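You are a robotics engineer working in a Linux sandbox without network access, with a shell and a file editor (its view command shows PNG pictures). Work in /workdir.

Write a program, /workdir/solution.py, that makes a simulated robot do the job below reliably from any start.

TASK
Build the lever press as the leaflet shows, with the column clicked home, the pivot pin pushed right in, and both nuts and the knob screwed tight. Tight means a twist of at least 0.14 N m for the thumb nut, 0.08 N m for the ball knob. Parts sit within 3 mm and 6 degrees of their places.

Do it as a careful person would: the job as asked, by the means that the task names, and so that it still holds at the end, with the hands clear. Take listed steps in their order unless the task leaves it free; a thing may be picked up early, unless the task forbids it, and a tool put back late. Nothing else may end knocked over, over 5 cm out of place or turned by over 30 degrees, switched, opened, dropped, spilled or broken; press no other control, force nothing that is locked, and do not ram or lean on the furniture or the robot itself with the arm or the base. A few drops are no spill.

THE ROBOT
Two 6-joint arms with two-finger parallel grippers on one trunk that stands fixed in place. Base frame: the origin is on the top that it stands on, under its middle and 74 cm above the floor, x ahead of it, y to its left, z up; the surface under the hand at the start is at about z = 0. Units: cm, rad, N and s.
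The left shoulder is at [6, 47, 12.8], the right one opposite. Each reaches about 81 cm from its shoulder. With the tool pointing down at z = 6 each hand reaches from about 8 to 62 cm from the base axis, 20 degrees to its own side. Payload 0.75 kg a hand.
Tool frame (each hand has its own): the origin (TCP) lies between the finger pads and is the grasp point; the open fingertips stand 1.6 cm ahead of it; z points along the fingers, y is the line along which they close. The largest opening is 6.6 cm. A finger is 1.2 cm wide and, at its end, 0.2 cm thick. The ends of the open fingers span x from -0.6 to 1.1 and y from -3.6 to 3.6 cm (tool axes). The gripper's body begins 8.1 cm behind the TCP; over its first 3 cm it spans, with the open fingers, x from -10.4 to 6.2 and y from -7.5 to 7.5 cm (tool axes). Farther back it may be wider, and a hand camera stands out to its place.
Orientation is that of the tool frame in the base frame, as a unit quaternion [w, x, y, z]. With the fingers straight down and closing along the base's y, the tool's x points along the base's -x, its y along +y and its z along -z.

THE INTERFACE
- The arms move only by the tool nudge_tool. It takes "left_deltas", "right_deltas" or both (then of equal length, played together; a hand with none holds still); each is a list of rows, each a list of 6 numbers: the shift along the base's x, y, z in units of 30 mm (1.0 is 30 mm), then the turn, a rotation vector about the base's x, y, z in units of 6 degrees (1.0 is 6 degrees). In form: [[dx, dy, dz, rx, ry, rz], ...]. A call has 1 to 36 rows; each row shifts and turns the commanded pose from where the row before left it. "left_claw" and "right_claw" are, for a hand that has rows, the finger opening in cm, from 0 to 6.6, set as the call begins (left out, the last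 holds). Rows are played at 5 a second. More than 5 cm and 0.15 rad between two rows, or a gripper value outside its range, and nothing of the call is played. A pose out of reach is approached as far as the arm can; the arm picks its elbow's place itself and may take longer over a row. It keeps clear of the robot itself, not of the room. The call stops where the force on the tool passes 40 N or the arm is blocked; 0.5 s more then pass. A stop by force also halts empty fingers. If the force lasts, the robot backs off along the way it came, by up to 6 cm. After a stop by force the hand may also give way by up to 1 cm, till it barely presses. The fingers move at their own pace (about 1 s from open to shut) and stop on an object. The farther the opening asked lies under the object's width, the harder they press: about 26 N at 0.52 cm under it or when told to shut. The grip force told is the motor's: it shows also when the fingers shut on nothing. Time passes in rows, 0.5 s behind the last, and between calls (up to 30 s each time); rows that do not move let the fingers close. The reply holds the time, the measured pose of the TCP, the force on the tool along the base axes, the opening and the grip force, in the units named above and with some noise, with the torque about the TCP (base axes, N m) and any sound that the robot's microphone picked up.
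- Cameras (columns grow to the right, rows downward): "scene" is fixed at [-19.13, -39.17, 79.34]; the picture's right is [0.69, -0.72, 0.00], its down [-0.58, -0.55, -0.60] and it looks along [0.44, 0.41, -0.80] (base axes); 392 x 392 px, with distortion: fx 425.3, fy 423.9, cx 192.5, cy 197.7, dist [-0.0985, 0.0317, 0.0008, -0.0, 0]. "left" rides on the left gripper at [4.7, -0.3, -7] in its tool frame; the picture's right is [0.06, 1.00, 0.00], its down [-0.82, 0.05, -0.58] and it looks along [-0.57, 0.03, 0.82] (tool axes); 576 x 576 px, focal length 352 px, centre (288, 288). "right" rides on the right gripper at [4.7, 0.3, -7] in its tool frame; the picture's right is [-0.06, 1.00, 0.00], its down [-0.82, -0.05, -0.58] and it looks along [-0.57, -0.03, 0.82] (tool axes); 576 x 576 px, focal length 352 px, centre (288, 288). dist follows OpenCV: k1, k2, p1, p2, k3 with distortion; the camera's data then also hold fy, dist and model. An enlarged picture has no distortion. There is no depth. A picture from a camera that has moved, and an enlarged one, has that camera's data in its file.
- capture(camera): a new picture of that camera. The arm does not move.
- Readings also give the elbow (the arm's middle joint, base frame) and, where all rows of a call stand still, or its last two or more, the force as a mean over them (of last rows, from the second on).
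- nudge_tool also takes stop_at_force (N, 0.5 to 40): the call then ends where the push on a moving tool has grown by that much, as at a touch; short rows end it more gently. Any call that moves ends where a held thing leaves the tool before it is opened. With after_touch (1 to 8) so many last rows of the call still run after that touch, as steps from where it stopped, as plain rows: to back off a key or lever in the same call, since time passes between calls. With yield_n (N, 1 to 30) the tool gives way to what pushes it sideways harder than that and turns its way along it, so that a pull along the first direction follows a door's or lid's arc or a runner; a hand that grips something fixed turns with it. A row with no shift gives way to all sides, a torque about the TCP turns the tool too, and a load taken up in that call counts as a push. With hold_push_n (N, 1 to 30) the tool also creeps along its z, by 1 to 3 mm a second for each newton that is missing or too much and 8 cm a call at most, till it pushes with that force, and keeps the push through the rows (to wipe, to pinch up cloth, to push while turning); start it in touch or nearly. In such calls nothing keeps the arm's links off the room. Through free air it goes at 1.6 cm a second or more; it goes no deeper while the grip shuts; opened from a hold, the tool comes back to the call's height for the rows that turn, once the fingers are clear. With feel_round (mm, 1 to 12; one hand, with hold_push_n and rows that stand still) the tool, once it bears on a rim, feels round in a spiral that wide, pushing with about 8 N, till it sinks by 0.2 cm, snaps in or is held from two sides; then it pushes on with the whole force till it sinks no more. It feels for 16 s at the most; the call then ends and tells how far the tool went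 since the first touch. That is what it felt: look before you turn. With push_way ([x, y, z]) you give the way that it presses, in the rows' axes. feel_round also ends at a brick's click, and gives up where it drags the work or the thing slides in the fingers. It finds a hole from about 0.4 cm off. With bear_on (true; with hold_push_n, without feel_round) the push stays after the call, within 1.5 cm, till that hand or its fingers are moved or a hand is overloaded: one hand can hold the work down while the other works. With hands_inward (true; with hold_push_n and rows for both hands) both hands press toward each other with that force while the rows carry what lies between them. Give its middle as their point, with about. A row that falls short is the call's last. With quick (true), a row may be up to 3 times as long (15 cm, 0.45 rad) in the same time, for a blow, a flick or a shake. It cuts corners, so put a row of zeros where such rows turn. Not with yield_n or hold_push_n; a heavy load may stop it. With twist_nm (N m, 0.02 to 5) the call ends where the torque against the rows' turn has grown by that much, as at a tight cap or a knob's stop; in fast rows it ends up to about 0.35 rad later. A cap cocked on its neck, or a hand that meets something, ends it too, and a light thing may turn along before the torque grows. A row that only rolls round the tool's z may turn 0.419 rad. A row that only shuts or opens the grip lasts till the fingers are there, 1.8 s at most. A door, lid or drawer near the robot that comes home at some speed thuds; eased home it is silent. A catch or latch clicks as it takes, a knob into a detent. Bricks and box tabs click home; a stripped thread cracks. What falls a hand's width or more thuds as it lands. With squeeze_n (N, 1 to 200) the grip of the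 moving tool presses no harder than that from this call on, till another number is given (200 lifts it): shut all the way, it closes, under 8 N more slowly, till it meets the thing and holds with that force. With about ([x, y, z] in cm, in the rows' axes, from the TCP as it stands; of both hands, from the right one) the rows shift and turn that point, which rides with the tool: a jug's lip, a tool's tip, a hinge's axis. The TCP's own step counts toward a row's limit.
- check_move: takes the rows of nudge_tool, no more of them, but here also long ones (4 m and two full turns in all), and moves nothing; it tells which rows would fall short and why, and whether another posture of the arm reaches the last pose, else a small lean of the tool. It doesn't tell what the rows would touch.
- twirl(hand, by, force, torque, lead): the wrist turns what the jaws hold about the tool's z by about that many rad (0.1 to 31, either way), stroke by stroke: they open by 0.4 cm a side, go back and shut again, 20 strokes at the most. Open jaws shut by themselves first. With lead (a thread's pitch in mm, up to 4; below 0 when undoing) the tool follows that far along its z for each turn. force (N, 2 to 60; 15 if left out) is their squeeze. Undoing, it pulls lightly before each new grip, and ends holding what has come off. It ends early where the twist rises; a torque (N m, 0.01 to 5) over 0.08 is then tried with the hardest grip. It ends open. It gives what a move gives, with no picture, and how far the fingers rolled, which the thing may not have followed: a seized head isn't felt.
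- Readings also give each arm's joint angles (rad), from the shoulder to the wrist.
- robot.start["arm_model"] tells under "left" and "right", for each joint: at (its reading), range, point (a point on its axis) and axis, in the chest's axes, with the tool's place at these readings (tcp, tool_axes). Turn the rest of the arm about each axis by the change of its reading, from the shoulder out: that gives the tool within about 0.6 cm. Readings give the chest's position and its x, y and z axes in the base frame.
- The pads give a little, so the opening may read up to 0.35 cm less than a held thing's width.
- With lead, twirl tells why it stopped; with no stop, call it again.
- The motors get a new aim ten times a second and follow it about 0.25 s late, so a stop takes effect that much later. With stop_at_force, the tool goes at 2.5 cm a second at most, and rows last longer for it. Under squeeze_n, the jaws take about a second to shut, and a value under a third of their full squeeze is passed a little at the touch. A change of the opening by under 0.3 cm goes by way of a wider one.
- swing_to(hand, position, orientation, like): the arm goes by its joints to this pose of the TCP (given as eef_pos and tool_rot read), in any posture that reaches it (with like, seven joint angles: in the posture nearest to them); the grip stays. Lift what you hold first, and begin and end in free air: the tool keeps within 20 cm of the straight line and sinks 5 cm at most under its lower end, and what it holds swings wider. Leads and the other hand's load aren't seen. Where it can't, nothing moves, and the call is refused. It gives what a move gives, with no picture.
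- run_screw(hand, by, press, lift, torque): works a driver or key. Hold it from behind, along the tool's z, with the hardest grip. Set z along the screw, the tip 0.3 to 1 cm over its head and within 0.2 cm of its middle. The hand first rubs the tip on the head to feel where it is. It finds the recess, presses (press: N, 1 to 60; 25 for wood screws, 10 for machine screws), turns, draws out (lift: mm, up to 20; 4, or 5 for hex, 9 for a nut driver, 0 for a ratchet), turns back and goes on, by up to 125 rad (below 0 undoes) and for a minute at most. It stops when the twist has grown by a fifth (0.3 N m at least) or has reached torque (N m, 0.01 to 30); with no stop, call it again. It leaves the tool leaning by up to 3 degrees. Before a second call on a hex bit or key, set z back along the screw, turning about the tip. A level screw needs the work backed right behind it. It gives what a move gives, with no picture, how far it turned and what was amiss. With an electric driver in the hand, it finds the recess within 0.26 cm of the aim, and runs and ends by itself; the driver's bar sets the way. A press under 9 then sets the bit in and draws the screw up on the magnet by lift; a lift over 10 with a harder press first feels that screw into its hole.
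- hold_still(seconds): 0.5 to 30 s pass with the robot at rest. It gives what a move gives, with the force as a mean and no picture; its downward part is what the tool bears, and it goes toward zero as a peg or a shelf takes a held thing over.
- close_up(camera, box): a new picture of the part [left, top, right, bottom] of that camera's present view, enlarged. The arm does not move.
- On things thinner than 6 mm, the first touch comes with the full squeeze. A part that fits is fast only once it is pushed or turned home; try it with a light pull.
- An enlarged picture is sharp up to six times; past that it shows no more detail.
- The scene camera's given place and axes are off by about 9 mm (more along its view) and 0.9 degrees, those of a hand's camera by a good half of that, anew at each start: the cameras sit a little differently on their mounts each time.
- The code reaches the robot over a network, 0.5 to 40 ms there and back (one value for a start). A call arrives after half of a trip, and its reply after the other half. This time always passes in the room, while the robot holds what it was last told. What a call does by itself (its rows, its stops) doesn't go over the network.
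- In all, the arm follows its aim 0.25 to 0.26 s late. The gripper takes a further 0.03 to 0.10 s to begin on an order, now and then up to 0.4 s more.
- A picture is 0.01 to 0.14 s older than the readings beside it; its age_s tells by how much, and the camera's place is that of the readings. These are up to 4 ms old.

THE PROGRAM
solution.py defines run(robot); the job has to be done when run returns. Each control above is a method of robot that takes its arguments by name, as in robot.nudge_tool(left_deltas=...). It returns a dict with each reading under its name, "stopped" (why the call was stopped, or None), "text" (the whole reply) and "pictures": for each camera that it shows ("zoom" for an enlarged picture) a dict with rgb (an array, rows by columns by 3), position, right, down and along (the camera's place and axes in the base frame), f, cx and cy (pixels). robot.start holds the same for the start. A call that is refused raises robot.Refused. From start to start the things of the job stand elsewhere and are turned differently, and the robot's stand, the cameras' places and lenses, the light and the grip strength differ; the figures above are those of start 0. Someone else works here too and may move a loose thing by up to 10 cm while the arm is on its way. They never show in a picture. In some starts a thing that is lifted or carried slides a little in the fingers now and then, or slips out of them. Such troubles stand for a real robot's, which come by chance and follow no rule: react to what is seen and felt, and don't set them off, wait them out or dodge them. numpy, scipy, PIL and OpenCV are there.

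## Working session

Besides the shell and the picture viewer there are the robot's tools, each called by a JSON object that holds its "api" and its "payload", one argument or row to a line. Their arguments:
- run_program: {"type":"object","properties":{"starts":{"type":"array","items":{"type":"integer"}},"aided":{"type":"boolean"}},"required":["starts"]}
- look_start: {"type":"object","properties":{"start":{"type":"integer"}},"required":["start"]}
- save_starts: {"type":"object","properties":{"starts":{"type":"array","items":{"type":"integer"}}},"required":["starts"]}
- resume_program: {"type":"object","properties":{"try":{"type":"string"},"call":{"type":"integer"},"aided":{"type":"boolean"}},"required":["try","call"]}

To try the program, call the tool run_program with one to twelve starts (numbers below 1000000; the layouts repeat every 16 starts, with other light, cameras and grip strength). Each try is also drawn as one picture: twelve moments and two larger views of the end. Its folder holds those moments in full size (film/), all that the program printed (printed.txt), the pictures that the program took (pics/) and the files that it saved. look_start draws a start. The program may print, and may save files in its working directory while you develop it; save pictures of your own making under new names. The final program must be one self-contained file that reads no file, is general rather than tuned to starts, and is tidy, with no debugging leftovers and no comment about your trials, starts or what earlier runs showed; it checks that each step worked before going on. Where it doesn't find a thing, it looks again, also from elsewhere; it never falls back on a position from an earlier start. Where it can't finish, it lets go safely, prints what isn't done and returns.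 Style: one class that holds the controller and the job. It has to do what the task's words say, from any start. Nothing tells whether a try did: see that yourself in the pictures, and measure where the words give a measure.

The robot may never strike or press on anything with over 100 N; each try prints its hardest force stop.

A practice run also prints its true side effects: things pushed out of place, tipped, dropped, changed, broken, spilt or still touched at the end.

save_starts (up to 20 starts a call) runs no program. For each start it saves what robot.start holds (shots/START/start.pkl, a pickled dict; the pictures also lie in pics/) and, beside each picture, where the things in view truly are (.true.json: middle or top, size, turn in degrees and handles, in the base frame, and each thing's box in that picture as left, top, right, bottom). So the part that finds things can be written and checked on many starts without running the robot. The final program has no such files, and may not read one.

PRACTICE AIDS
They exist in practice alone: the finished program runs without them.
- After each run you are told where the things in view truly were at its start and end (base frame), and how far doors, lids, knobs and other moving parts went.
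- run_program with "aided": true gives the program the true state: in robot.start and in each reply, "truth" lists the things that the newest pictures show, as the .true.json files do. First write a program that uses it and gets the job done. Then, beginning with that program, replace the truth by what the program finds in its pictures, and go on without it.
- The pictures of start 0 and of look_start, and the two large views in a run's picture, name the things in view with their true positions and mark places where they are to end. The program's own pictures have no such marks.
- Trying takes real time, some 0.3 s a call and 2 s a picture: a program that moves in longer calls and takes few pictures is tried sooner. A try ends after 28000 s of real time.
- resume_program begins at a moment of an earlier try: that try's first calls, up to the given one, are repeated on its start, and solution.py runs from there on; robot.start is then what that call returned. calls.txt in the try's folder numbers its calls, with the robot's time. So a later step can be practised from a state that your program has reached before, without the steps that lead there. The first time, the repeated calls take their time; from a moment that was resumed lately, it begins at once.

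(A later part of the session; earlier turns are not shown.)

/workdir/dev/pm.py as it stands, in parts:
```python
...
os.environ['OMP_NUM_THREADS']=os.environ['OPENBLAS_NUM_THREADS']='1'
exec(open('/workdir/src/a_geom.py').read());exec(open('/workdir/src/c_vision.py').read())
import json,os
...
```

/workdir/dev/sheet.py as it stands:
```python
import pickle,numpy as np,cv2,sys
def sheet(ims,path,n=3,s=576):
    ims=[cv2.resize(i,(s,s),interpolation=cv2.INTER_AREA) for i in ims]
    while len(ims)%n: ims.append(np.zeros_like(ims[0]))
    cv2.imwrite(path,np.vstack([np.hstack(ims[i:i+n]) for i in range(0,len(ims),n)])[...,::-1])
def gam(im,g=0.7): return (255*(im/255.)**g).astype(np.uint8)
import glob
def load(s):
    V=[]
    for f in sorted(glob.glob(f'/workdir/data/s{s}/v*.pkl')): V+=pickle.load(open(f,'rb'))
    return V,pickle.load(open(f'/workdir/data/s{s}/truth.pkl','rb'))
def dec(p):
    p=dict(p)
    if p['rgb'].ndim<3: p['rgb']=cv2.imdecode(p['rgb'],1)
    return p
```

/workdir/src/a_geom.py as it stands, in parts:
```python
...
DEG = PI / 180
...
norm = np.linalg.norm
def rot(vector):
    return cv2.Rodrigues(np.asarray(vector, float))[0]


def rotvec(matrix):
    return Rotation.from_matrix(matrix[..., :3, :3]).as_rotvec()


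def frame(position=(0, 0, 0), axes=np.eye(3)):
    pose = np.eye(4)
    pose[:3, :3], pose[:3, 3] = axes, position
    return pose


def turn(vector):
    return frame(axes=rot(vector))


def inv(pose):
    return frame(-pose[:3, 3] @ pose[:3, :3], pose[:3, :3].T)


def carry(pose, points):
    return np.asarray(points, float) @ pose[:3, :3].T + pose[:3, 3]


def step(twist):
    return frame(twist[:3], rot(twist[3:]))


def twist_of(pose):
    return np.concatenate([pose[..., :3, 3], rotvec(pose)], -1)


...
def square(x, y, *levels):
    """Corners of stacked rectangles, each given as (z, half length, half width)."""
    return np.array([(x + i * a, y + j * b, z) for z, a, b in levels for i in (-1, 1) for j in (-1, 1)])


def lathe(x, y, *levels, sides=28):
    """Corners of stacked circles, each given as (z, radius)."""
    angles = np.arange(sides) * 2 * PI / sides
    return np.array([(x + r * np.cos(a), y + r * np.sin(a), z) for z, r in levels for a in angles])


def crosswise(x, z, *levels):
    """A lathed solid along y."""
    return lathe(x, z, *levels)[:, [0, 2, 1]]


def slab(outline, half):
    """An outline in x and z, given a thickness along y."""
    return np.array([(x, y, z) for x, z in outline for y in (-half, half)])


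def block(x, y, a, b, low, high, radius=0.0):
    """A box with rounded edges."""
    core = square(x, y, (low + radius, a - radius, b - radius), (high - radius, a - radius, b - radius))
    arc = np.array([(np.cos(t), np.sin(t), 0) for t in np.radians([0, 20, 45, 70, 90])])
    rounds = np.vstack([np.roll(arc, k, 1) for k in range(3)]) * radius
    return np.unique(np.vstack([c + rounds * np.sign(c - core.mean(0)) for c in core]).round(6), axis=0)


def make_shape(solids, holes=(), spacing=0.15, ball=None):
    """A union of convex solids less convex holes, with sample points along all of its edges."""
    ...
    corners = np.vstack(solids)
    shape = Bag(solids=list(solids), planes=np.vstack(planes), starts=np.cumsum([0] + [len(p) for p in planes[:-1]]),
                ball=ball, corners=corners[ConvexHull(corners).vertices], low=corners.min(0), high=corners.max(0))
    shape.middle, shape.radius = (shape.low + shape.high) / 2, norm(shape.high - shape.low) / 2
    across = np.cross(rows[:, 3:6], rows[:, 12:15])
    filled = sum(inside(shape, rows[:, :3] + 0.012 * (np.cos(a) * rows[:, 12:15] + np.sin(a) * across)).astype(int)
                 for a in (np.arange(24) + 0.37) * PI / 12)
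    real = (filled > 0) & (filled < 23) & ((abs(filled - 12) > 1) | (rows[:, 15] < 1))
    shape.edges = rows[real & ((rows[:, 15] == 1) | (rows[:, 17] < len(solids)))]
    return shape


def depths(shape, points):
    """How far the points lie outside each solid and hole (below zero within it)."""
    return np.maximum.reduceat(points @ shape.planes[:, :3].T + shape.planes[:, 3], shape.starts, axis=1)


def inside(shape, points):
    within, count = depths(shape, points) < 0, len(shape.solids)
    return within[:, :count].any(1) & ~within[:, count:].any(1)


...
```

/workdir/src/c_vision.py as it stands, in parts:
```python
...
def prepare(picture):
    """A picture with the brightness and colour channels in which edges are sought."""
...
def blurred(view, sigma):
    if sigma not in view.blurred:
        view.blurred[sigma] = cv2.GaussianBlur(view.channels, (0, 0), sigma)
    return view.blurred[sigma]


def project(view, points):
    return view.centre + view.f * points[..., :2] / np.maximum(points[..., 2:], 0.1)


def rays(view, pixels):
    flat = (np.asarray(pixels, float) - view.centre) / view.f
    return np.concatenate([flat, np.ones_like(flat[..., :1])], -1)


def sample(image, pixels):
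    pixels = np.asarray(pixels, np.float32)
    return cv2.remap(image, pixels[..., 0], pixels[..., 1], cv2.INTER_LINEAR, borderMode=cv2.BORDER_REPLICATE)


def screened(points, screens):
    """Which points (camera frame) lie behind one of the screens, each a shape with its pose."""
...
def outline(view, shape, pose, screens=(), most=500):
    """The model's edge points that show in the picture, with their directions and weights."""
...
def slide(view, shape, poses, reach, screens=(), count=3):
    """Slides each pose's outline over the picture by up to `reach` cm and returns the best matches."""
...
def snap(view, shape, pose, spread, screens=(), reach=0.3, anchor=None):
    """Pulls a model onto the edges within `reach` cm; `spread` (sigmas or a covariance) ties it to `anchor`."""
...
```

```bash
cd /workdir && python3 - <<'E'
import re
s=open('src/a_geom.py').read()
s=s.replace('''    shape.edges = rows[real & ((rows[:, 15] == 1) | (rows[:, 17] < len(solids)))]
    return shape
''','''    shape.edges = rows[real & ((rows[:, 15] == 1) | (rows[:, 17] < len(solids)))]
    skin = np.vstack([corners, rows[rows[:, 17] < len(solids), :3]])
    shape.skin = skin[np.unique((skin / (4 * spacing)).round() + 0.0, axis=0, return_index=True)[1]]
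    return shape
''')
s+='''

def gaps(bodies, obstacles, far=4.0):
    """The free distance from the bodies to each obstacle; both are lists of shapes with their poses."""
    result = np.full(len(obstacles), far)
    middles = np.array([carry(pose, shape.middle) for shape, pose in obstacles])
    radii = np.array([shape.radius for shape, _ in obstacles])
    for shape, pose in bodies:
        for k in np.flatnonzero(norm(middles - carry(pose, shape.middle), axis=1) < radii + shape.radius + far):
            other, between = obstacles[k][0], inv(obstacles[k][1]) @ pose
            middle = carry(between, shape.middle)
            if norm(middle - np.clip(middle, other.low, other.high)) < shape.radius + far:
                result[k] = min(result[k], depths(other, carry(between, shape.skin))[:, :len(other.solids)].min(),
                                depths(shape, carry(inv(between), other.skin))[:, :len(shape.solids)].min())
    return result
'''
open('src/a_geom.py','w').write(s)
E
cat > src/b_kit.py <<'E'


# ---------------------------------------------------------------- the kit

def bore(x, y, radius, low, high, chamfer):
    """A round hole with a chamfered mouth."""
    return [lathe(x, y, (low, radius), (high - chamfer, radius)),
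            lathe(x, y, (high - chamfer, radius), (high, radius + chamfer))]


def pocket(x, a, b, low, high, chamfer):
    """A rectangular hole with a chamfered mouth."""
    return [square(x, 0, (low, a, b), (high - chamfer, a, b)),
            square(x, 0, (high - chamfer, a, b), (high, a + chamfer, b + chamfer))]


def pin_hole(x, z, half):
    """A hole along y, chamfered at both ends."""
    return [crosswise(x, z, (0.1 - half, 0.415), (half - 0.1, 0.415)),
            *(crosswise(x, z, (s * (half - 0.1), 0.415), (s * half, 0.515)) for s in (-1, 1))]


SHAPES = {
    "base": make_shape(
        [block(0, 0, 9.5, 4.8, 0, 1.2, 0.15), block(-6, 0, 2.2, 2.2, 1.05, 3.8, 0.13), block(6.45, 0, 0.8, 3.6, 1.1, 2.6, 0.1),
         *(lathe(0.5, y, (1.2, 0.29), (3.6, 0.29), (3.7, 0.2)) for y in (-3.2, 3.2))],
        pocket(-6, 1.23, 1.23, 1.2, 3.8, 0.15) + pocket(6.45, 0.28, 2.84, 1.2, 2.6, 0.12), 0.25),
    "plate": make_shape([block(0, 0, 2, 4.4, 0, 1)],
                        pocket(0, 1.13, 1.83, 0, 1, 0.1) + bore(0, -3.2, 0.34, 0, 1, 0.1) + bore(0, 3.2, 0.34, 0, 1, 0.1)),
    "nut": make_shape([lathe(0, 0, (0.4, 1.1), (1.3, 1.1), (1.4, 1.06)), lathe(0, 0, (0, 0.7), (0.4, 0.7))],
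                      bore(0, 0, 0.34, 0, 1.4, 0.08)),
    "nest": make_shape([square(0, 0, (0, 1.04, 1.74), (0.06, 1.1, 1.8), (2.33, 1.1, 1.8))],
                       pocket(0, 0.34, 1.35, 1.2, 2.33, 0.06)),
    "guard": make_shape([square(0, 0, (0, 0.24, 2.8), (5.6, 0.24, 2.8), (6, 0.24, 2.4))]),
    "column": make_shape([square(0, 0, (0, 1.15, 1.15), (0.05, 1.2, 1.2), (9, 1.2, 1.2)),
                          square(0, 0, (9, 0.8, 0.8), (11.08, 0.8, 0.8), (11.23, 0.66, 0.66))]),
    "head": make_shape(
        [block(3.25, 0, 5.05, 1.7, 0, 2.4, 0.08), block(2.7, 0, 1.1, 0.635, 2.4, 6.8),
         *(block(2.7, y, 1.1, 0.3825, 2.3, 8.8, 0.1) for y in (-1.0175, 1.0175))],
        [block(0, 0, 0.825, 0.825, 0, 2.4)] + bore(6.5, 0, 0.925, 0, 2.4, 0.12) + pin_hole(2.7, 7.6, 1.4), 0.2),
    "bush": make_shape([lathe(0, 0, (0, 0.83), (0.07, 0.9), (2.4, 0.9)), lathe(0, 0, (2.4, 1.3), (3.2, 1.3)),
                        lathe(0, 0, (3.2, 0.645), (3.7, 0.645))], bore(0, 0, 0.54, 0, 3.7, 0.08)),
    "spring": make_shape([lathe(0, 0, (0, 1), (2.2, 1))], [lathe(0, 0, (0, 0.77), (2.2, 0.77))]),
    "ram": make_shape([lathe(0, 0, (0, 0.4), (0.1, 0.5), (8.6, 0.5)), lathe(0, 0, (8.6, 1.1), (9.6, 1.1))]),
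    "lever": make_shape(
        [slab([(-2.2, 0), (-1.23, 0), (-1.13, 0.4), (-1.13, 2), (-2.2, 2)], 0.6), block(0, 0, 1.13, 0.6, 0.4, 2),
         slab([(1.13, 0.4), (1.23, 0), (5.3, 0), (10.8, 1.1), (10.8, 2), (1.13, 2)], 0.6),
         lathe(9.95, 0, (2, 0.39), (3.1, 0.39), (3.2, 0.3))], pin_hole(0, 1.2, 0.6)),
    "pin": make_shape([lathe(0, 0, (-1.8, 1), (0, 1), sides=6)[:, [0, 2, 1]],
                       crosswise(0, 0, (0, 0.4), (2.88, 0.4), (3.1, 0.25))]),
    "knob": make_shape([lathe(0, 0, *((1.22 + 1.5 * np.sin(a), 1.5 * np.cos(a)) for a in np.linspace(-0.95, 1.45, 9)), sides=16)],
                       ball=(1.22 * Z, 1.5)),
    "holder": make_shape([block(-2.6, 0, 2.2, 3.6, 0, 3), block(2.2, 0, 2.6, 3.6, 0, 1.58)],
                         [lathe(-2.6, 0, (0.4, 0.65), (3, 0.65)), block(2.6, 0, 0.4, 2.97, 0.4, 1.58)], 0.25),
    "leaflet": make_shape([slab([(-9.65, 0.2), (4.5, 26.5), (4.8, 26.35), (-9.35, 0.05)], 21)], spacing=0.5),
}
E
cat > src/d_arm.py <<'E'


# ---------------------------------------------------------------- the robot's body and kinematics

UPPER, FORE, HAND, CRANK = np.hypot(30, 5.95), 30.0, 19.99, np.arctan2(5.95, 30)
LOWEST = np.array([-2.9, -1.6, 0.62, -2.8, 0.3, -2.95])
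HIGHEST = np.array([2.9, 1.15, 2.9, 2.8, 2.12, 2.95])
MIDDLE = np.array([0.9, 0.1, 1.5, 0, 1.5, 0])
PACE = np.array([0.06, 0.05, 0.07, 0.09, 0.09, 0.11])

FINGERS = [make_shape([np.array([(x, s * y, z) for z, xs, ys in [(1.6, (-0.1, 0.89), (0, 0.18)), (-5, (-2.45, 2.26), (0.644, 2.91))]
                                 for x in xs for y in ys])], spacing=0.2) for s in (-1, 1)]
CARRIAGE = make_shape([block(0.2, 0, 3.2, 1.6, -8.2, -5)], spacing=0.4)
PALM = make_shape([block(0, 0, 2.5, 7.6, -10.5, -8.1), block(4.5, 0, 1.9, 2.2, -12, -6.6),
                   block(-6.8, 0, 5, 3.2, -15, -9.5), block(0, 0, 4, 4, -24, -10)], spacing=0.4)
LINK = make_shape([block(0, 0, 4.5, 4.5, -3, 32)], spacing=0.8)
FOOT = make_shape([lathe(0, 0, (0, 11), (1.2, 11), sides=12), lathe(0, 0, (0, 7.6), (17, 7.6), sides=12),
                   block(-11, 0, 9, 4.5, 0, 5.5)], spacing=0.6)
POST = make_shape([lathe(0, 0, (0, 5.9), (5, 5.9), (13, 4.5), sides=12),
                   np.vstack([lathe(0, 0, (12, 4), sides=8), lathe(-20, 0, (55, 5), sides=8)])], spacing=0.6)
TABLE = make_shape([block(27.5, 0, 44.5, 60, -10, 0)], spacing=10)


def links(arm, joints):
    """Frames of the upper arm, the forearm and the tool, and the joints' axes."""
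    waist = rot(Z * arm.side * joints[0])
    upper = frame(arm.shoulder, waist @ rot(Y * (joints[1] + CRANK)))
    fore = frame(carry(upper, Z * UPPER), waist @ rot(Y * (joints[1] + joints[2])))
    rolled = fore[:3, :3] @ rot(Z * arm.side * joints[3])
    hand = rolled @ rot(Y * joints[4]) @ rot(Z * arm.side * joints[5])
    tool = frame(carry(fore, Z * FORE) + hand[:, 2] * HAND, hand)
    axes = [arm.side * Z, waist[:, 1], waist[:, 1], arm.side * rolled[:, 2], rolled[:, 1], arm.side * hand[:, 2]]
    return upper, fore, tool, np.array(axes)


def forward(arm, joints):
    return links(arm, joints)[2]


def jacobian(arm, joints):
    """The tool's twist, in its own axes, for a turn of each joint."""
    _, fore, tool, axes = links(arm, joints)
    pivots = np.array([arm.shoulder] * 2 + [fore[:3, 3]] + [carry(fore, Z * FORE)] * 3)
    return np.hstack([np.cross(axes, tool[:3, 3] - pivots) @ tool[:3, :3], axes @ tool[:3, :3]]).T


def backward(arm, tool):
    """Joint angles for a tool pose, with the elbow up."""
    wrist = carry(tool, -Z * HAND) - arm.shoulder
    bend = np.arccos(np.clip((wrist @ wrist - UPPER ** 2 - FORE ** 2) / (2 * UPPER * FORE), -1, 1))
    waist = np.arctan2(wrist[1], wrist[0])
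    lean = np.arctan2(norm(wrist[:2]), wrist[2]) - np.arctan2(FORE * np.sin(bend), UPPER + FORE * np.cos(bend))
    hand = (rot(Z * waist) @ rot(Y * (lean + bend))).T @ tool[:3, :3]
    return np.array([arm.side * waist, lean - CRANK, bend + CRANK, arm.side * np.arctan2(hand[1, 2], hand[0, 2]),
                     np.arccos(np.clip(hand[2, 2], -1, 1)), arm.side * np.arctan2(hand[2, 1], -hand[2, 0])])


def stand(arm):
    """How the arm's foot is truly shifted and tilted. The errors are joint offsets, joint gains, shift and tilt."""
    return frame(arm.shoulder + arm.errors[12:15], rot([*arm.errors[15:17], 0])) @ frame(-arm.shoulder)


def true_joints(arm, joints):
    return joints + arm.errors[:6] + arm.errors[6:12] * (joints - MIDDLE)


def tool_at(arm, joints):
    """Where the tool truly is at these joint readings."""
    return stand(arm) @ forward(arm, true_joints(arm, joints))


def joints_for(arm, tool):
    """The joint readings that truly bring the tool to this pose."""
    return (backward(arm, inv(stand(arm)) @ tool) - arm.errors[:6] + arm.errors[6:12] * MIDDLE) / (1 + arm.errors[6:12])


def in_range(joints):
    return bool(np.all((joints > LOWEST) & (joints < HIGHEST)))


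def finger_bodies(tool, opening):
    return [(finger, tool @ frame(Y * side * opening / 2)) for finger, side in zip(FINGERS, (-1, 1))]


def hand_bodies(tool, opening):
    return [*finger_bodies(tool, opening), (PALM, tool),
            *((CARRIAGE, tool @ frame(Y * side * (opening / 2 + 1.6))) for side in (-1, 1))]


def arm_bodies(arm, joints):
    upper, fore, _, _ = links(arm, joints)
    return [*hand_bodies(tool_at(arm, joints), arm.opening), (LINK, fore), (LINK, upper)]


def polar_pose(arm, bearing, reach, height, lean=0, roll=0, bank=0):
    """A tool pose given round the shoulder; the angles are in degrees and the bearing grows toward the other arm."""
    outward = turn(Z * arm.side * bearing * DEG)
    attitude = turn(X * bank * DEG) @ turn(Y * (180 - lean) * DEG) @ turn(Z * arm.side * roll * DEG)
    return frame(arm.shoulder * [1, 1, 0]) @ outward @ frame([reach, 0, height]) @ attitude


def joint_line(start, end, pace=1.0):
    count = int(np.max(abs(end - start) / PACE) / pace) + 1
    return list(np.linspace(start, end, count + 1)[1:])


def straight_line(arm, start, end, stride=1.2):
    """Joint angles along a straight move of the tool, about `stride` cm apart."""
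    change = twist_of(inv(start) @ end)
    count = int(max(norm(change[:3]), 15 * norm(change[3:])) / stride) + 1
    return [joints_for(arm, start @ step(change * (k + 1) / count)) for k in range(count)]


def servo_lead(joints, sense):
    """How far each motor's aim must lie from its joint, against weight and friction, when moving in that sense."""
    reach = UPPER * np.sin(joints[1] + CRANK) + FORE * np.sin(joints[1] + joints[2])
    weight = np.array([0, -0.63 * (reach - 8.5), -7, 0, 0, 0])
    friction = np.array([2, 4 + 0.28 * reach, 2, 2.5, 3, 1.5])
    return (weight + friction * sense) / 1000
E
cat > dev/sv.py <<'E'
import sys,pickle
for f in 'a_geom b_kit c_vision d_arm'.split(): exec(open(f'/workdir/src/{f}.py').read())
np.set_printoptions(precision=2,suppress=True,linewidth=200)
SURVEY=[(62,38,24,0,0,0),(68,40,22,0,-100,0),(66,40,22,10,100,0),(88,30,26,5,-20,0),(140,19,27,-5,0,0),(105,19,27,-5,0,0),(70,19,27,-5,0,0),(40,36,25,5,15,0),(10,38,25,5,-15,0),(0,19,27,-5,0,0),(35,19,27,-5,0,0)]
def enc(p):
    p=dict(p);p['rgb']=cv2.imencode('.png',np.asarray(p['rgb']))[1];return p
def run(robot):
    arms=[Bag(name=n,side=s,shoulder=np.array([6,-47*s,12.81]),errors=np.zeros(17)) for n,s in(('left',-1),('right',1))];out=[];st=robot.start
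    for a in arms: a.q=np.delete(st[a.name+'_joint angles'],2)
    def go(a,q):
        P=[forward(a,x) for x in [a.q]+joint_line(a.q,q,.6)];a.q=q
        rows=[[*(n[:3,3]-p[:3,3])/3,*rotvec(n[:3,:3]@p[:3,:3].T)/6/DEG] for p,n in zip(P,P[1:])]+[[0]*6]
        for i in range(0,len(rows),36): st=robot.nudge_tool(**{a.name+'_deltas':rows[i:i+36]})
        return st
    for a in arms: go(a,backward(a,polar_pose(a,35,19,27,-5)))
    for a in arms:
        for s in SURVEY:
            st=go(a,backward(a,polar_pose(a,*s)));r=robot.capture(camera=a.name)
            out.append(dict(h=a.name,pic=enc(r['pictures'][a.name]),st={k:v for k,v in st.items() if k not in('pictures','text','truth')},truth=r.get('truth')))
    pickle.dump(out,open('survey.pkl','wb'))
E
cat > solution.py <<'E'
import sys; sys.path.insert(0,'/workdir/dev')
from sv import run
E
cd dev && time python3 -c "import sv"
```

```text
real	0m1.085s
user	0m1.785s
sys	0m0.124s
```

{"api": "run_program", "payload": {
  "starts": [0,1,2,3,4,6,8,10],
  "aided": true
}}

```text
start 0: the program ran to its end; ended at 132 s after 48 calls; force stops 0; side effects: none; picture: runs/009_start0/film.png
truly, at the start (base frame, cm): press base middle [24.8, 2.8, 1.9], turned 65.0 degrees; die plate middle [17.4, 36.9, 0.5], turned 162.0 degrees; brass nest middle [10.0, 11.2, 1.2], turned -175.0 degrees; press head middle [42.6, 33.4, 4.4], turned -74.0 degrees; guide bush middle [33.4, -14.0, 1.9], turned 13.0 degrees; return spring middle [17.1, -10.8, 1.1], turned 49.0 degrees; steel ram middle [24.3, -18.5, 5.2], turned -85.0 degrees; finger guard middle [24.7, -23.7, 3.4], turned -85.0 degrees; red lever middle [9.9, -14.9, 1.6], turned -61.0 degrees; pivot pin middle [25.1, -31.0, 0.9], turned -62.0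 degrees; thumb nut middle [15.6, 26.9, 0.7], turned -116.0 degrees; thumb nut middle [9.1, 31.7, 0.7], turned 118.0 degrees; square column middle [26.3, 26.1, 5.6], turned -47.0 degrees; ball knob middle [10.9, -30.4, 1.4], turned 51.0 degrees; wooden holder middle [24.5, -21.1, 1.5], turned -85.0 degrees; leaflet middle [49.6, 3.2, 13.3], turned -94.0 degrees
truly, at the end (base frame, cm): press base middle [24.8, 2.8, 1.9], turned 65.0 degrees; die plate middle [17.4, 36.9, 0.5], turned 162.0 degrees; brass nest middle [10.0, 11.2, 1.2], turned -175.0 degrees; press head middle [42.6, 33.4, 4.4], turned -74.0 degrees; guide bush middle [33.4, -14.0, 1.9], turned 13.0 degrees; return spring middle [17.1, -10.8, 1.1], turned 49.0 degrees; steel ram middle [24.3, -18.5, 5.2], turned -85.0 degrees; finger guard middle [24.7, -23.7, 3.4], turned -85.0 degrees; red lever middle [9.9, -14.9, 1.6], turned -61.0 degrees; pivot pin middle [25.1, -31.0, 0.9], turned -62.0 degrees; thumb nut middle [15.6, 26.9, 0.7], turned -116.0 degrees; thumb nut middle [9.1, 31.7, 0.7], turned 118.0 degrees; square column middle [26.3, 26.1, 5.6], turned -47.0 degrees; ball knob middle [10.9, -30.4, 1.4], turned 51.0 degrees; wooden holder middle [24.5, -21.1, 1.5], turned -85.0 degrees

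start 1: the program ran to its end; ended at 132 s after 48 calls; force stops 0; side effects: none; picture: runs/009_start1/film.png
truly, at the start (base frame, cm): press base middle [33.9, -7.1, 1.9], turned 176.0 degrees; die plate middle [2.5, 29.0, 0.5], turned 61.0 degrees; brass nest middle [28.3, 6.7, 1.2], turned -10.0 degrees; press head middle [33.1, 12.4, 4.4], turned -179.0 degrees; guide bush middle [37.3, -43.3, 1.9], turned -3.0 degrees; return spring middle [4.5, -9.6, 1.1], turned 3.0 degrees; steel ram middle [38.4, -21.0, 5.2], turned -78.0 degrees; finger guard middle [39.5, -26.1, 3.4], turned -78.0 degrees; red lever middle [24.5, -23.6, 1.6], turned 55.0 degrees; pivot pin middle [9.9, -27.2, 0.9], turned -121.0 degrees; thumb nut middle [12.4, 21.3, 0.7], turned 103.0 degrees; thumb nut middle [33.2, 38.7, 0.7], turned -145.0 degrees; square column middle [34.3, 18.6, 5.6], turned -95.0 degrees; ball knob middle [7.9, -34.4, 1.4], turned 15.0 degrees; wooden holder middle [39.0, -23.5, 1.5], turned -78.0 degrees; leaflet middle [55.7, -3.4, 13.3], turned -89.0 degrees
truly, at the end (base frame, cm): press base middle [33.9, -7.1, 1.9], turned 176.0 degrees; die plate middle [2.5, 29.0, 0.5], turned 61.0 degrees; brass nest middle [28.3, 6.7, 1.2], turned -10.0 degrees; press head middle [33.1, 12.4, 4.4], turned -179.0 degrees; guide bush middle [37.3, -43.3, 1.9], turned -3.0 degrees; return spring middle [4.5, -9.6, 1.1], turned 3.0 degrees; steel ram middle [38.4, -21.0, 5.2], turned -78.0 degrees; finger guard middle [39.5, -26.1, 3.4], turned -78.0 degrees; red lever middle [24.5, -23.6, 1.6], turned 55.0 degrees; pivot pin middle [9.9, -27.2, 0.9], turned -121.0 degrees; thumb nut middle [12.4, 21.3, 0.7], turned 103.0 degrees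; thumb nut middle [33.2, 38.7, 0.7], turned -145.0 degrees; square column middle [34.3, 18.6, 5.6], turned -95.0 degrees; ball knob middle [7.9, -34.4, 1.4], turned 15.0 degrees; wooden holder middle [39.0, -23.5, 1.5], turned -78.0 degrees

start 2: the program ran to its end; ended at 130 s after 48 calls; force stops 0; side effects: none; picture: runs/009_start2/film.png
truly, at the start (base frame, cm): press base middle [38.7, -14.4, 1.9], turned 178.0 degrees; die plate middle [17.9, -9.4, 0.5], turned 158.0 degrees; brass nest middle [25.3, 5.5, 1.2], turned 171.0 degrees; press head middle [42.1, 32.4, 4.4], turned -171.0 degrees; guide bush middle [28.5, -48.1, 1.9], turned 152.0 degrees; steel ram middle [41.1, -31.1, 5.2], turned -74.0 degrees; finger guard middle [42.6, -36.1, 3.4], turned -74.0 degrees; red lever middle [31.9, -30.7, 1.6], turned -93.0 degrees; pivot pin middle [26.6, -37.9, 0.9], turned -123.0 degrees; thumb nut middle [20.4, 11.3, 0.7], turned -71.0 degrees; thumb nut middle [26.4, 27.2, 0.7], turned -71.0 degrees; square column middle [46.4, 9.4, 5.6], turned -123.0 degrees; ball knob middle [18.3, -37.4, 1.4], turned 103.0 degrees; wooden holder middle [41.9, -33.6, 1.5], turned -74.0 degrees; leaflet middle [60.7, -14.8, 13.3], turned -89.0 degrees
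truly, at the end (base frame, cm): press base middle [38.7, -14.4, 1.9], turned 178.0 degrees; die plate middle [17.9, -9.4, 0.5], turned 158.0 degrees; brass nest middle [25.3, 5.5, 1.2], turned 171.0 degrees; press head middle [42.1, 32.4, 4.4], turned -171.0 degrees; guide bush middle [28.5, -48.1, 1.9], turned 152.0 degrees; return spring middle [15.8, -26.4, 1.1], turned 130.0 degrees; steel ram middle [41.1, -31.1, 5.2], turned -74.0 degrees; finger guard middle [42.6, -36.1, 3.4], turned -74.0 degrees; red lever middle [31.9, -30.7, 1.6], turned -93.0 degrees; pivot pin middle [26.6, -37.9, 0.9], turned -123.0 degrees; thumb nut middle [20.4, 11.3, 0.7], turned -71.0 degrees; thumb nut middle [26.4, 27.2, 0.7], turned -71.0 degrees; square column middle [46.4, 9.4, 5.6], turned -123.0 degrees; ball knob middle [18.3, -37.4, 1.4], turned 103.0 degrees; wooden holder middle [41.9, -33.6, 1.5], turned -74.0 degrees

start 3: the program ran to its end; ended at 131 s after 48 calls; force stops 0; side effects: none; picture: runs/009_start3/film.png
truly, at the start (base frame, cm): press base middle [26.6, 3.0, 1.9], turned 35.0 degrees; die plate middle [52.4, 38.6, 0.5], turned -81.0 degrees; brass nest middle [18.0, 17.9, 1.2], turned 136.0 degrees; press head middle [28.3, 42.1, 4.4], turned -55.0 degrees; guide bush middle [21.6, -37.0, 1.9], turned 160.0 degrees; return spring middle [23.3, -10.5, 1.1], turned 138.0 degrees; steel ram middle [37.9, -18.7, 5.2], turned -76.0 degrees; finger guard middle [39.2, -23.8, 3.4], turned -76.0 degrees; red lever middle [29.5, -17.4, 1.6], turned -96.0 degrees; pivot pin middle [34.7, -33.7, 0.9], turned -102.0 degrees; thumb nut middle [13.0, 17.5, 0.7], turned -90.0 degrees; square column middle [47.4, 25.2, 5.6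], turned -121.0 degrees; ball knob middle [13.4, -33.8, 1.4], turned 43.0 degrees; wooden holder middle [38.5, -21.2, 1.5], turned -76.0 degrees; leaflet middle [58.2, -4.1, 13.3], turned -93.0 degrees
truly, at the end (base frame, cm): press base middle [26.6, 3.0, 1.9], turned 35.0 degrees; die plate middle [52.4, 38.6, 0.5], turned -81.0 degrees; brass nest middle [18.0, 17.9, 1.2], turned 136.0 degrees; press head middle [28.3, 42.1, 4.4], turned -55.0 degrees; guide bush middle [21.6, -37.0, 1.9], turned 160.0 degrees; return spring middle [23.3, -10.5, 1.1], turned 138.0 degrees; steel ram middle [37.9, -18.7, 5.2], turned -76.0 degrees; finger guard middle [39.2, -23.8, 3.4], turned -76.0 degrees; red lever middle [29.5, -17.4, 1.6], turned -96.0 degrees; pivot pin middle [34.7, -33.7, 0.9], turned -102.0 degrees; thumb nut middle [13.0, 17.5, 0.7], turned -90.0 degrees; thumb nut middle [7.1, 31.1, 0.7], turned 5.0 degrees; square column middle [47.4, 25.2, 5.6], turned -121.0 degrees; ball knob middle [13.4, -33.8, 1.4], turned 43.0 degrees; wooden holder middle [38.5, -21.2, 1.5], turned -76.0 degrees

start 4: the program ran to its end; ended at 132 s after 49 calls; force stops 0; side effects: none; picture: runs/009_start4/film.png
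truly, at the start (base frame, cm): press base middle [19.5, 4.4, 1.9], turned 36.0 degrees; die plate middle [16.3, 24.3, 0.5], turned -17.0 degrees; brass nest middle [36.0, 19.3, 1.2], turned 29.0 degrees; press head middle [27.0, 41.7, 4.4], turned 169.0 degrees; guide bush middle [9.9, -8.6, 1.9], turned -75.0 degrees; return spring middle [17.4, -26.0, 1.1], turned 90.0 degrees; steel ram middle [34.0, -19.3, 5.2], turned -121.0 degrees; finger guard middle [31.4, -23.7, 3.4], turned -121.0 degrees; red lever middle [21.4, -19.5, 1.6], turned -95.0 degrees; pivot pin middle [14.0, -20.4, 0.9], turned -125.0 degrees; thumb nut middle [-6.3, 27.6, 0.7], turned 43.0 degrees; square column middle [22.9, 27.6, 5.6], turned -62.0 degrees; ball knob middle [17.7, -32.4, 1.4], turned 90.0 degrees; wooden holder middle [32.7, -21.5, 1.5], turned -121.0 degrees; leaflet middle [50.1, 12.5, 13.3], turned -88.0 degrees
truly, at the end (base frame, cm): press base middle [19.5, 4.4, 1.9], turned 36.0 degrees; die plate middle [16.3, 24.3, 0.5], turned -17.0 degrees; brass nest middle [36.0, 19.3, 1.2], turned 29.0 degrees; press head middle [27.0, 41.7, 4.4], turned 169.0 degrees; guide bush middle [9.9, -8.6, 1.9], turned -75.0 degrees; return spring middle [17.4, -26.0, 1.1], turned 90.0 degrees; steel ram middle [34.0, -19.3, 5.2], turned -121.0 degrees; finger guard middle [31.4, -23.7, 3.4], turned -121.0 degrees; red lever middle [21.4, -19.5, 1.6], turned -95.0 degrees; pivot pin middle [14.0, -20.4, 0.9], turned -125.0 degrees; thumb nut middle [-6.3, 27.6, 0.7], turned 43.0 degrees; thumb nut middle [17.6, 40.3, 0.7], turned 0.0 degrees; square column middle [22.9, 27.6, 5.6], turned -62.0 degrees; ball knob middle [17.7, -32.4, 1.4], turned 90.0 degrees; wooden holder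 middle [32.7, -21.5, 1.5], turned -121.0 degrees; leaflet middle [50.1, 12.5, 13.3], turned -88.0 degrees

start 6: the program ran to its end; ended at 130 s after 48 calls; force stops 0; side effects: none; picture: runs/009_start6/film.png
truly, at the start (base frame, cm): press base middle [20.5, -0.4, 1.9], turned -158.0 degrees; die plate middle [-10.9, 36.6, 0.5], turned -156.0 degrees; brass nest middle [2.9, 28.4, 1.2], turned 47.0 degrees; press head middle [20.1, 24.3, 4.4], turned -96.0 degrees; guide bush middle [16.6, 11.7, 1.9], turned 119.0 degrees; return spring middle [40.9, -31.6, 1.1], turned 106.0 degrees; steel ram middle [30.5, -14.8, 5.2], turned -104.0 degrees; finger guard middle [29.3, -19.9, 3.4], turned -104.0 degrees; red lever middle [8.3, -17.8, 1.6], turned 180.0 degrees; pivot pin middle [11.6, -26.8, 0.9], turned -89.0 degrees; thumb nut middle [11.2, 21.1, 0.7], turned -106.0 degrees; thumb nut middle [25.0, 37.3, 0.7], turned 78.0 degrees; square column middle [26.6, 30.1, 5.6], turned -61.0 degrees; ball knob middle [-0.1, -30.7, 1.4], turned -52.0 degrees; wooden holder middle [29.9, -17.4, 1.5], turned -104.0 degrees; leaflet middle [46.4, 4.8, 13.3], turned -89.0 degrees
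truly, at the end (base frame, cm): press base middle [20.5, -0.4, 1.9], turned -158.0 degrees; die plate middle [-10.9, 36.6, 0.5], turned -156.0 degrees; brass nest middle [2.9, 28.4, 1.2], turned 47.0 degrees; press head middle [20.1, 24.3, 4.4], turned -96.0 degrees; guide bush middle [16.6, 11.7, 1.9], turned 119.0 degrees; return spring middle [40.9, -31.6, 1.1], turned 106.0 degrees; steel ram middle [30.5, -14.8, 5.2], turned -104.0 degrees; finger guard middle [29.3, -19.9, 3.4], turned -104.0 degrees; red lever middle [8.3, -17.8, 1.6], turned 180.0 degrees; pivot pin middle [11.6, -26.8, 0.9], turned -89.0 degrees; thumb nut middle [11.2, 21.1, 0.7], turned -106.0 degrees; thumb nut middle [25.0, 37.3, 0.7], turned 78.0 degrees; square column middle [26.6, 30.1, 5.6], turned -61.0 degrees; ball knob middle [-0.1, -30.7, 1.4], turned -52.0 degrees; wooden holder middle [29.9, -17.4, 1.5], turned -104.0 degrees; leaflet middle [46.4, 4.8, 13.3], turned -89.0 degrees

start 8: the program ran to its end; ended at 130 s after 48 calls; force stops 0; side effects: none; picture: runs/009_start8/film.png
truly, at the start (base frame, cm): press base middle [24.8, -3.5, 1.9], turned -140.0 degrees; die plate middle [2.9, 8.7, 0.5], turned -82.0 degrees; brass nest middle [25.8, 11.7, 1.2], turned -42.0 degrees; press head middle [44.5, 26.4, 4.4], turned 67.0 degrees; guide bush middle [40.8, -33.6, 1.9], turned 152.0 degrees; return spring middle [39.8, -29.2, 1.1], turned 167.0 degrees; steel ram middle [34.4, -18.3, 5.2], turned -84.0 degrees; finger guard middle [34.9, -23.4, 3.4], turned -84.0 degrees; red lever middle [21.9, -23.7, 1.6], turned -136.0 degrees; pivot pin middle [8.7, -30.2, 0.9], turned -73.0 degrees; thumb nut middle [12.2, 30.8, 0.7], turned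 -29.0 degrees; thumb nut middle [8.8, 35.6, 0.7], turned -19.0 degrees; square column middle [27.2, 21.6, 5.6], turned -48.0 degrees; ball knob middle [22.4, -36.2, 1.4], turned 164.0 degrees; wooden holder middle [34.7, -20.9, 1.5], turned -84.0 degrees; leaflet middle [55.1, -4.5, 13.3], turned -89.0 degrees
truly, at the end (base frame, cm): press base middle [24.8, -3.5, 1.9], turned -140.0 degrees; die plate middle [2.9, 8.7, 0.5], turned -82.0 degrees; brass nest middle [25.8, 11.7, 1.2], turned -42.0 degrees; press head middle [44.5, 26.4, 4.4], turned 67.0 degrees; guide bush middle [40.8, -33.6, 1.9], turned 152.0 degrees; return spring middle [39.8, -29.2, 1.1], turned 167.0 degrees; steel ram middle [34.4, -18.3, 5.2], turned -84.0 degrees; finger guard middle [34.9, -23.4, 3.4], turned -84.0 degrees; red lever middle [21.9, -23.7, 1.6], turned -136.0 degrees; pivot pin middle [8.7, -30.2, 0.9], turned -73.0 degrees; thumb nut middle [12.2, 30.8, 0.7], turned -29.0 degrees; thumb nut middle [8.8, 35.6, 0.7], turned -19.0 degrees; square column middle [27.2, 21.6, 5.6], turned -48.0 degrees; ball knob middle [22.4, -36.2, 1.4], turned 164.0 degrees; wooden holder middle [34.7, -20.9, 1.5], turned -84.0 degrees

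start 10: the program ran to its end; ended at 131 s after 48 calls; force stops 0; side effects: none; picture: runs/009_start10/film.png
truly, at the start (base frame, cm): press base middle [16.0, 10.4, 1.9], turned -112.0 degrees; die plate middle [37.4, 9.6, 0.5], turned 56.0 degrees; brass nest middle [33.2, 35.3, 1.2], turned -86.0 degrees; press head middle [34.1, 24.1, 4.4], turned -87.0 degrees; guide bush middle [28.5, 1.5, 1.9], turned 5.0 degrees; return spring middle [30.7, -6.7, 1.1], turned -20.0 degrees; steel ram middle [40.1, -26.2, 5.2], turned -113.0 degrees; finger guard middle [38.1, -31.0, 3.4], turned -113.0 degrees; red lever middle [27.2, -16.6, 1.6], turned -112.0 degrees; pivot pin middle [16.4, -17.7, 0.9], turned -76.0 degrees; thumb nut middle [20.5, 33.4, 0.7], turned 73.0 degrees; thumb nut middle [20.2, 42.5, 0.7], turned 119.0 degrees; square column middle [43.0, 25.1, 5.6], turned -101.0 degrees; ball knob middle [25.1, -34.3, 1.4], turned -90.0 degrees; wooden holder middle [39.1, -28.6, 1.5], turned -113.0 degrees; leaflet middle [56.9, 5.3, 13.3], turned -93.0 degrees
truly, at the end (base frame, cm): press base middle [16.0, 10.4, 1.9], turned -112.0 degrees; die plate middle [37.4, 9.6, 0.5], turned 56.0 degrees; brass nest middle [33.2, 35.3, 1.2], turned -86.0 degrees; press head middle [34.1, 24.1, 4.4], turned -87.0 degrees; guide bush middle [28.5, 1.5, 1.9], turned 5.0 degrees; return spring middle [30.7, -6.7, 1.1], turned -20.0 degrees; steel ram middle [40.1, -26.2, 5.2], turned -113.0 degrees; finger guard middle [38.1, -31.0, 3.4], turned -113.0 degrees; red lever middle [27.2, -16.6, 1.6], turned -112.0 degrees; pivot pin middle [16.4, -17.7, 0.9], turned -76.0 degrees; thumb nut middle [20.5, 33.4, 0.7], turned 73.0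 degrees; thumb nut middle [20.2, 42.5, 0.7], turned 119.0 degrees; square column middle [43.0, 25.1, 5.6], turned -101.0 degrees; ball knob middle [25.1, -34.3, 1.4], turned -90.0 degrees; wooden holder middle [39.1, -28.6, 1.5], turned -113.0 degrees
```

```bash
cd /workdir && mkdir -p data/sv && for s in 0 1 2 3 4 6 8 10; do cp runs/009_start$s/survey.pkl data/sv/$s.pkl; done; du -sh runs; df -h /workdir | tail -1; python3 - <<'E'
import sys; sys.path.insert(0,'/workdir/dev')
from sheet import *
D=pickle.load(open('data/sv/8.pkl','rb'))
sheet([gam(dec(d['pic'])['rgb']) for d in D],'tmp/a.png',6,330)
print(D[0]['truth'][0])
E
```

```text
600M	runs
/dev/vda        252G  2.3G   79G   3% /
{'name': 'press base', 'centre': [24.8, -3.5, 1.9], 'size': [19.0, 9.6, 3.8], 'yaw': -140.0, 'tilt': 0, 'foot_top_z': [0.0, 3.8]}
```

View /workdir/tmp/a.png

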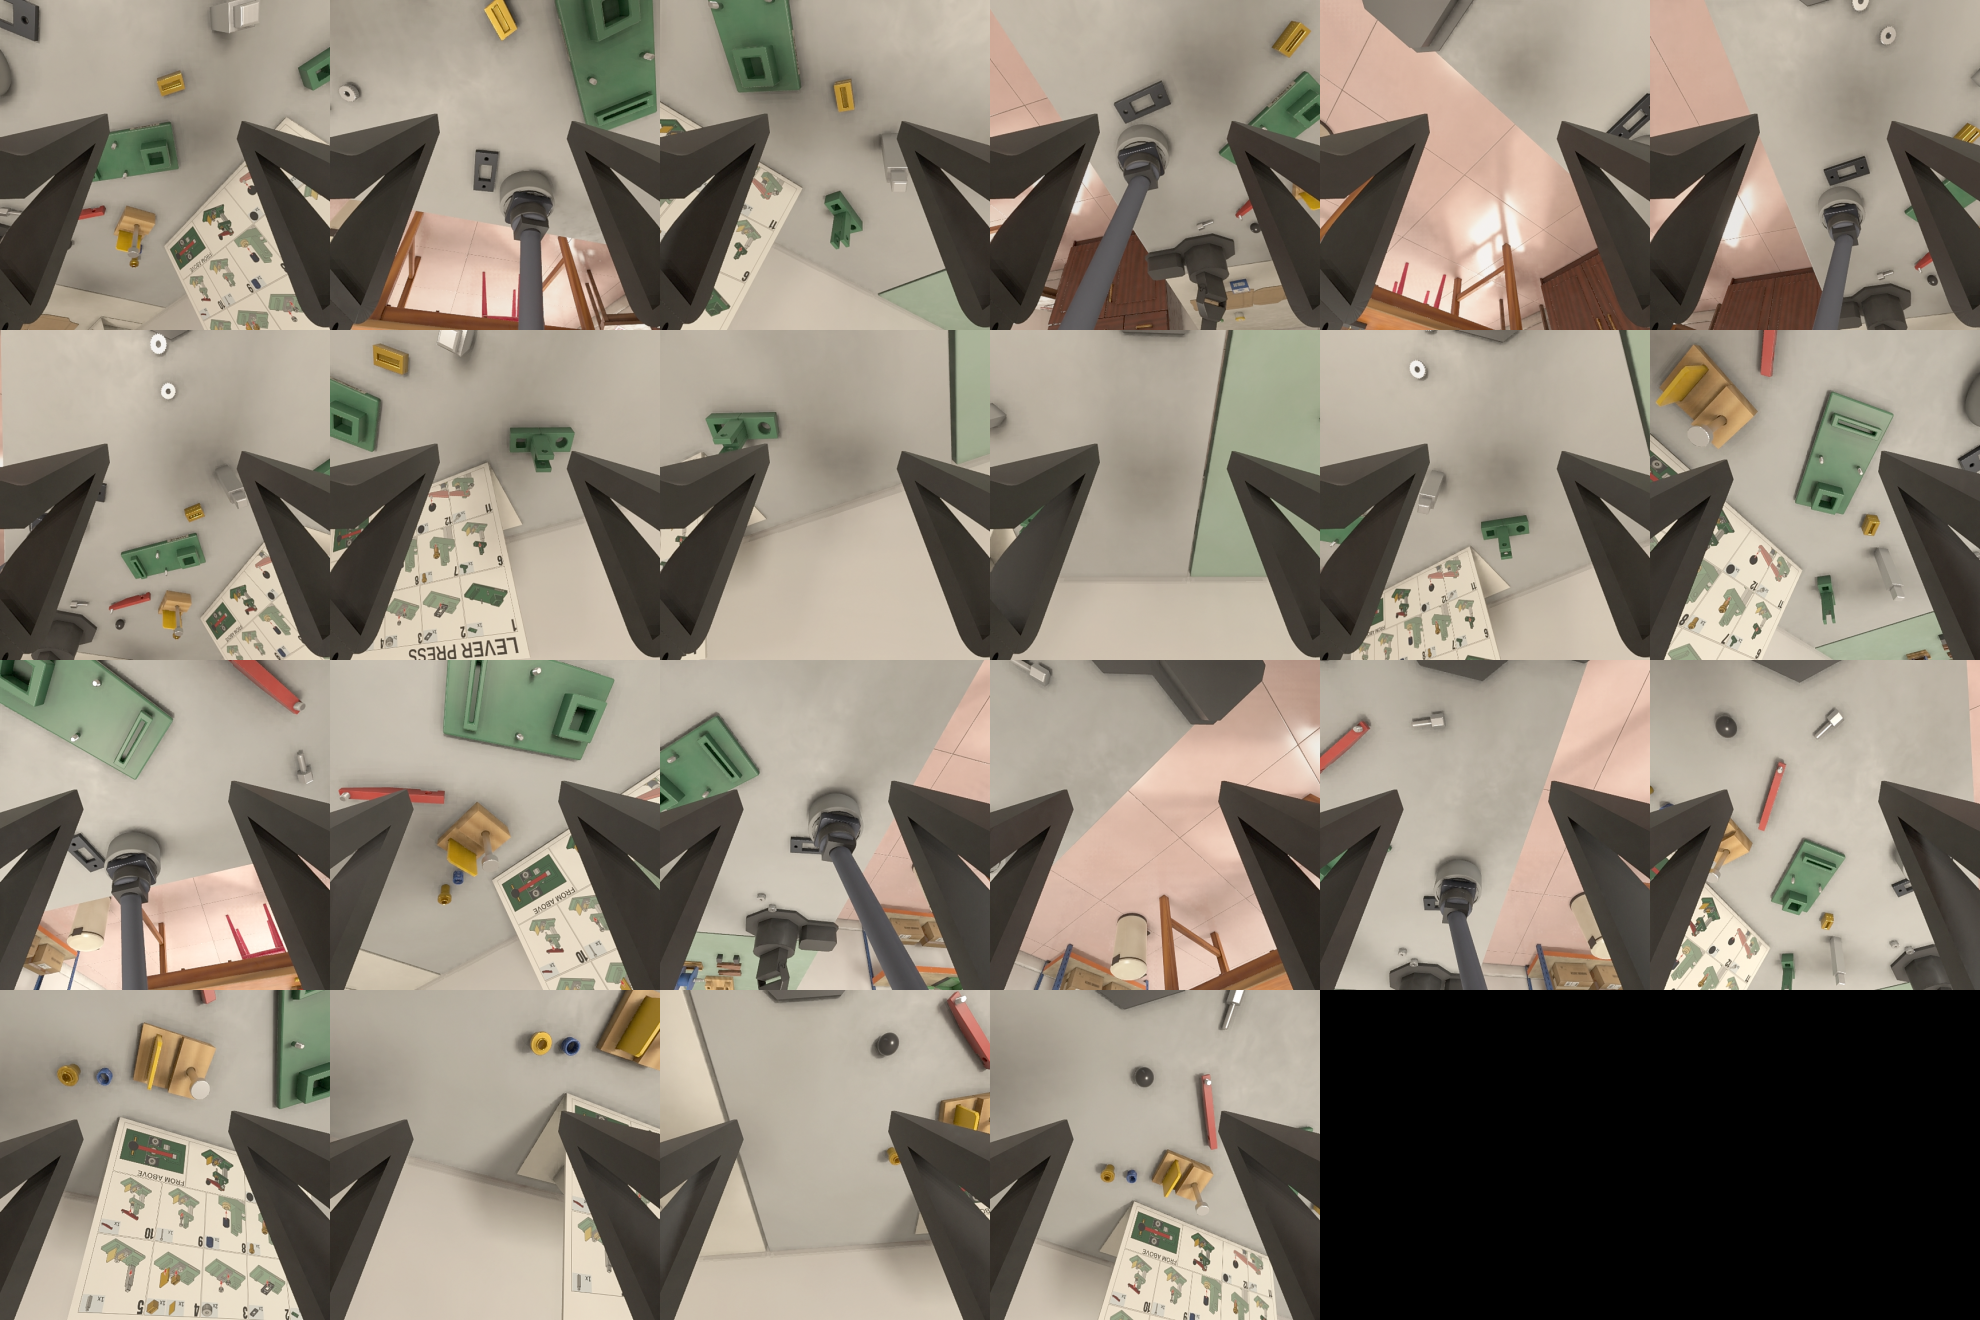

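```bash
cd /workdir && cat > dev/tr.py <<'E'
# truth helpers; exec'd into a namespace that has the src modules
NAMES={'leaflet':'leaflet','press base':'base','die plate':'plate','thumb nut':'nut','brass nest':'nest','square column':'column','press head':'head','guide bush':'bush','return spring':'spring','steel ram':'ram','finger guard':'guard','wooden holder':'holder','red lever':'lever','pivot pin':'pin','ball knob':'knob'}
def true_pose(t):
    n=NAMES[t['name']];R=rot(Z*t['yaw']*DEG);c=np.array(t['centre'],float)
    if n=='leaflet': return frame([c[0],c[1],0],R@rot(Z*PI/2))
    if n=='pin': c[2]=.866 if c[2]<1 else c[2]
    else: c[2]=SHAPES[n].middle[2]+t['foot_top_z'][0]
    return frame(c-R@SHAPES[n].middle,R)
def all_truth(D):
    T={}
    for d in D:
        for t in d['truth']:
            if t['name'] in NAMES: T[t['name'],tuple(np.round(np.array(t['centre'][:2])/1.)) if 'nut' in t['name'] else 0]=(NAMES[t['name']],true_pose(t))
    return list(T.values())
def campose(p): return frame(p['position'],rot(rotvec(np.column_stack([p['right'],p['down'],p['along']]))))
def draw(view,shape,pose,screens=(),im=None,k=1,col=(255,0,255)):
    if im is None: im=cv2.resize((255*(view.rgb/255.)**.7).astype(np.uint8),None,fx=k,fy=k,interpolation=cv2.INTER_CUBIC)
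    l=outline(view,shape,pose,screens)
    for u in project(view,carry(pose,l.points)): cv2.circle(im,tuple((((u+.5)*k-.5)*16).astype(int).tolist()),16,col,-1,cv2.LINE_AA,4)
    return im
E
python3 - <<'E'
import os;os.environ['OMP_NUM_THREADS']='1'
import sys; sys.path.insert(0,'/workdir/dev')
from sheet import *
from ctl1 import scatter
for f in 'a_geom b_kit c_vision d_arm'.split(): exec(open(f'/workdir/src/{f}.py').read())
exec(open('dev/tr.py').read())
np.set_printoptions(precision=2,suppress=True,linewidth=200)
C={}
for s in (0,1,2,3,4,6,8,10):
    D=pickle.load(open(f'data/sv/{s}.pkl','rb'));W=all_truth(D)
    for d in D[::2]:
        v=prepare(dec(d['pic']));K=inv(campose(d['pic']));h=d['h'];q=d['st'][h+'_tool_rot'];tool=frame(d['st'][h+'_eef_pos'],Rotation.from_quat(np.roll(q,-1)).as_matrix())
        g=np.stack(np.meshgrid(np.arange(5,570,15),np.arange(5,190,15)),-1).reshape(-1,2);r=rays(v,g)@inv(K)[:3,:3].T;P=inv(K)[:3,3]-r*inv(K)[2,3]/r[:,2:];ok=(P[:,0]>-6)&(abs(P[:,1])<56)
        tab=np.median(blurred(v,.8)[g[ok,1],g[ok,0]],0)
        for n,p in W:
            S=SHAPES[n];c=carry(K@p,S.middle)
            if c[2]<8 or c[2]>55 or (abs(project(v,c)-288)>250).any() or n=='leaflet': continue
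            scr=[(SHAPES[m],K@q) for m,q in W if q is not p]+finger_bodies(K@tool,5.)
            if screened(c[None],scr[-2:])[0]: continue
            cs=slide(v,S,[K@p],4,scr)
            if not cs: continue
            f=max((snap(v,S,q,[.7,.7,.7,.04,.04,.04],scr) for q in cs),key=lambda f:f.score)
            if f.score<.55: continue
            b=np.random.uniform(S.low,S.high,(300,3));b=carry(f.pose,b[inside(S,b)]);b=b[~screened(b,scr)]
            if len(b)>10: C.setdefault(n,[]).append(sample(blurred(v,.8),project(v,b)[None])[0]-tab)
for n,c in C.items():
    m=np.array([np.median(x,0) for x in c]);hue=np.degrees(np.arctan2(m[:,2],m[:,1]))
    print(n,len(c),'L',np.percentile(m[:,0],[5,50,95]),'a',np.percentile(m[:,1],[5,50,95]),'b',np.percentile(m[:,2],[5,50,95]),'hue',np.percentile((hue+60)%360-60,[5,50,95]).round(),'sat',np.percentile(norm(m[:,1:],axis=1),[5,50]))
E
```

```text
base 28 L [-0.74 -0.59 -0.2 ] a [-0.34 -0.29 -0.18] b [-0.01  0.02  0.03] hue [174. 176. 181.] sat [0.18 0.29]
bush 19 L [-0.66 -0.51  0.13] a [0.1  0.17 0.21] b [0.43 0.51 0.57] hue [69. 71. 77.] sat [0.44 0.54]
head 21 L [-0.95 -0.79 -0.61] a [-0.3  -0.27 -0.24] b [0.01 0.02 0.04] hue [172. 176. 178.] sat [0.24 0.27]
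plate 15 L [-1.13 -0.8  -0.27] a [-0.06 -0.03 -0.01] b [-0.1  -0.05 -0.03] hue [239. 244. 257.] sat [0.03 0.06]
nest 23 L [-0.63 -0.39  0.13] a [0.15 0.18 0.21] b [0.45 0.52 0.57] hue [70. 71. 73.] sat [0.48 0.55]
spring 19 L [-0.9  -0.72 -0.47] a [-0.19 -0.14 -0.12] b [-0.33 -0.29 -0.27] hue [240. 244. 245.] sat [0.29 0.32]
ram 19 L [-0.38 -0.28  0.27] a [-0.    0.03  0.06] b [-0.01  0.02  0.08] hue [ -3.  37. 258.] sat [0.01 0.05]
lever 15 L [-0.85 -0.49 -0.15] a [0.41 0.6  0.67] b [0.15 0.23 0.27] hue [20. 21. 22.] sat [0.44 0.64]
nut 33 L [-0.32  0.03  0.56] a [-0.04 -0.    0.03] b [-0.07 -0.01  0.02] hue [  9. 237. 272.] sat [0.01 0.02]
column 13 L [-0.43 -0.27 -0.22] a [-0.03 -0.    0.  ] b [-0.03 -0.01  0.  ] hue [ 97. 228. 245.] sat [0.   0.01]
knob 4 L [-1.04 -1.   -0.98] a [0.01 0.01 0.02] b [-0.01 -0.    0.01] hue [-20.   8. 258.] sat [0.01 0.01]
pin 13 L [-0.26 -0.1   0.04] a [-0.02  0.01  0.04] b [-0.02  0.    0.03] hue [ -1.  40. 259.] sat [0.01 0.02]
guard 14 L [-0.59 -0.33 -0.03] a [0.17 0.19 0.21] b [0.3  0.63 0.81] hue [60. 74. 76.] sat [0.34 0.66]
holder 13 L [-0.31 -0.2  -0.13] a [0.18 0.19 0.2 ] b [0.25 0.28 0.3 ] hue [54. 56. 58.] sat [0.31 0.33]
```

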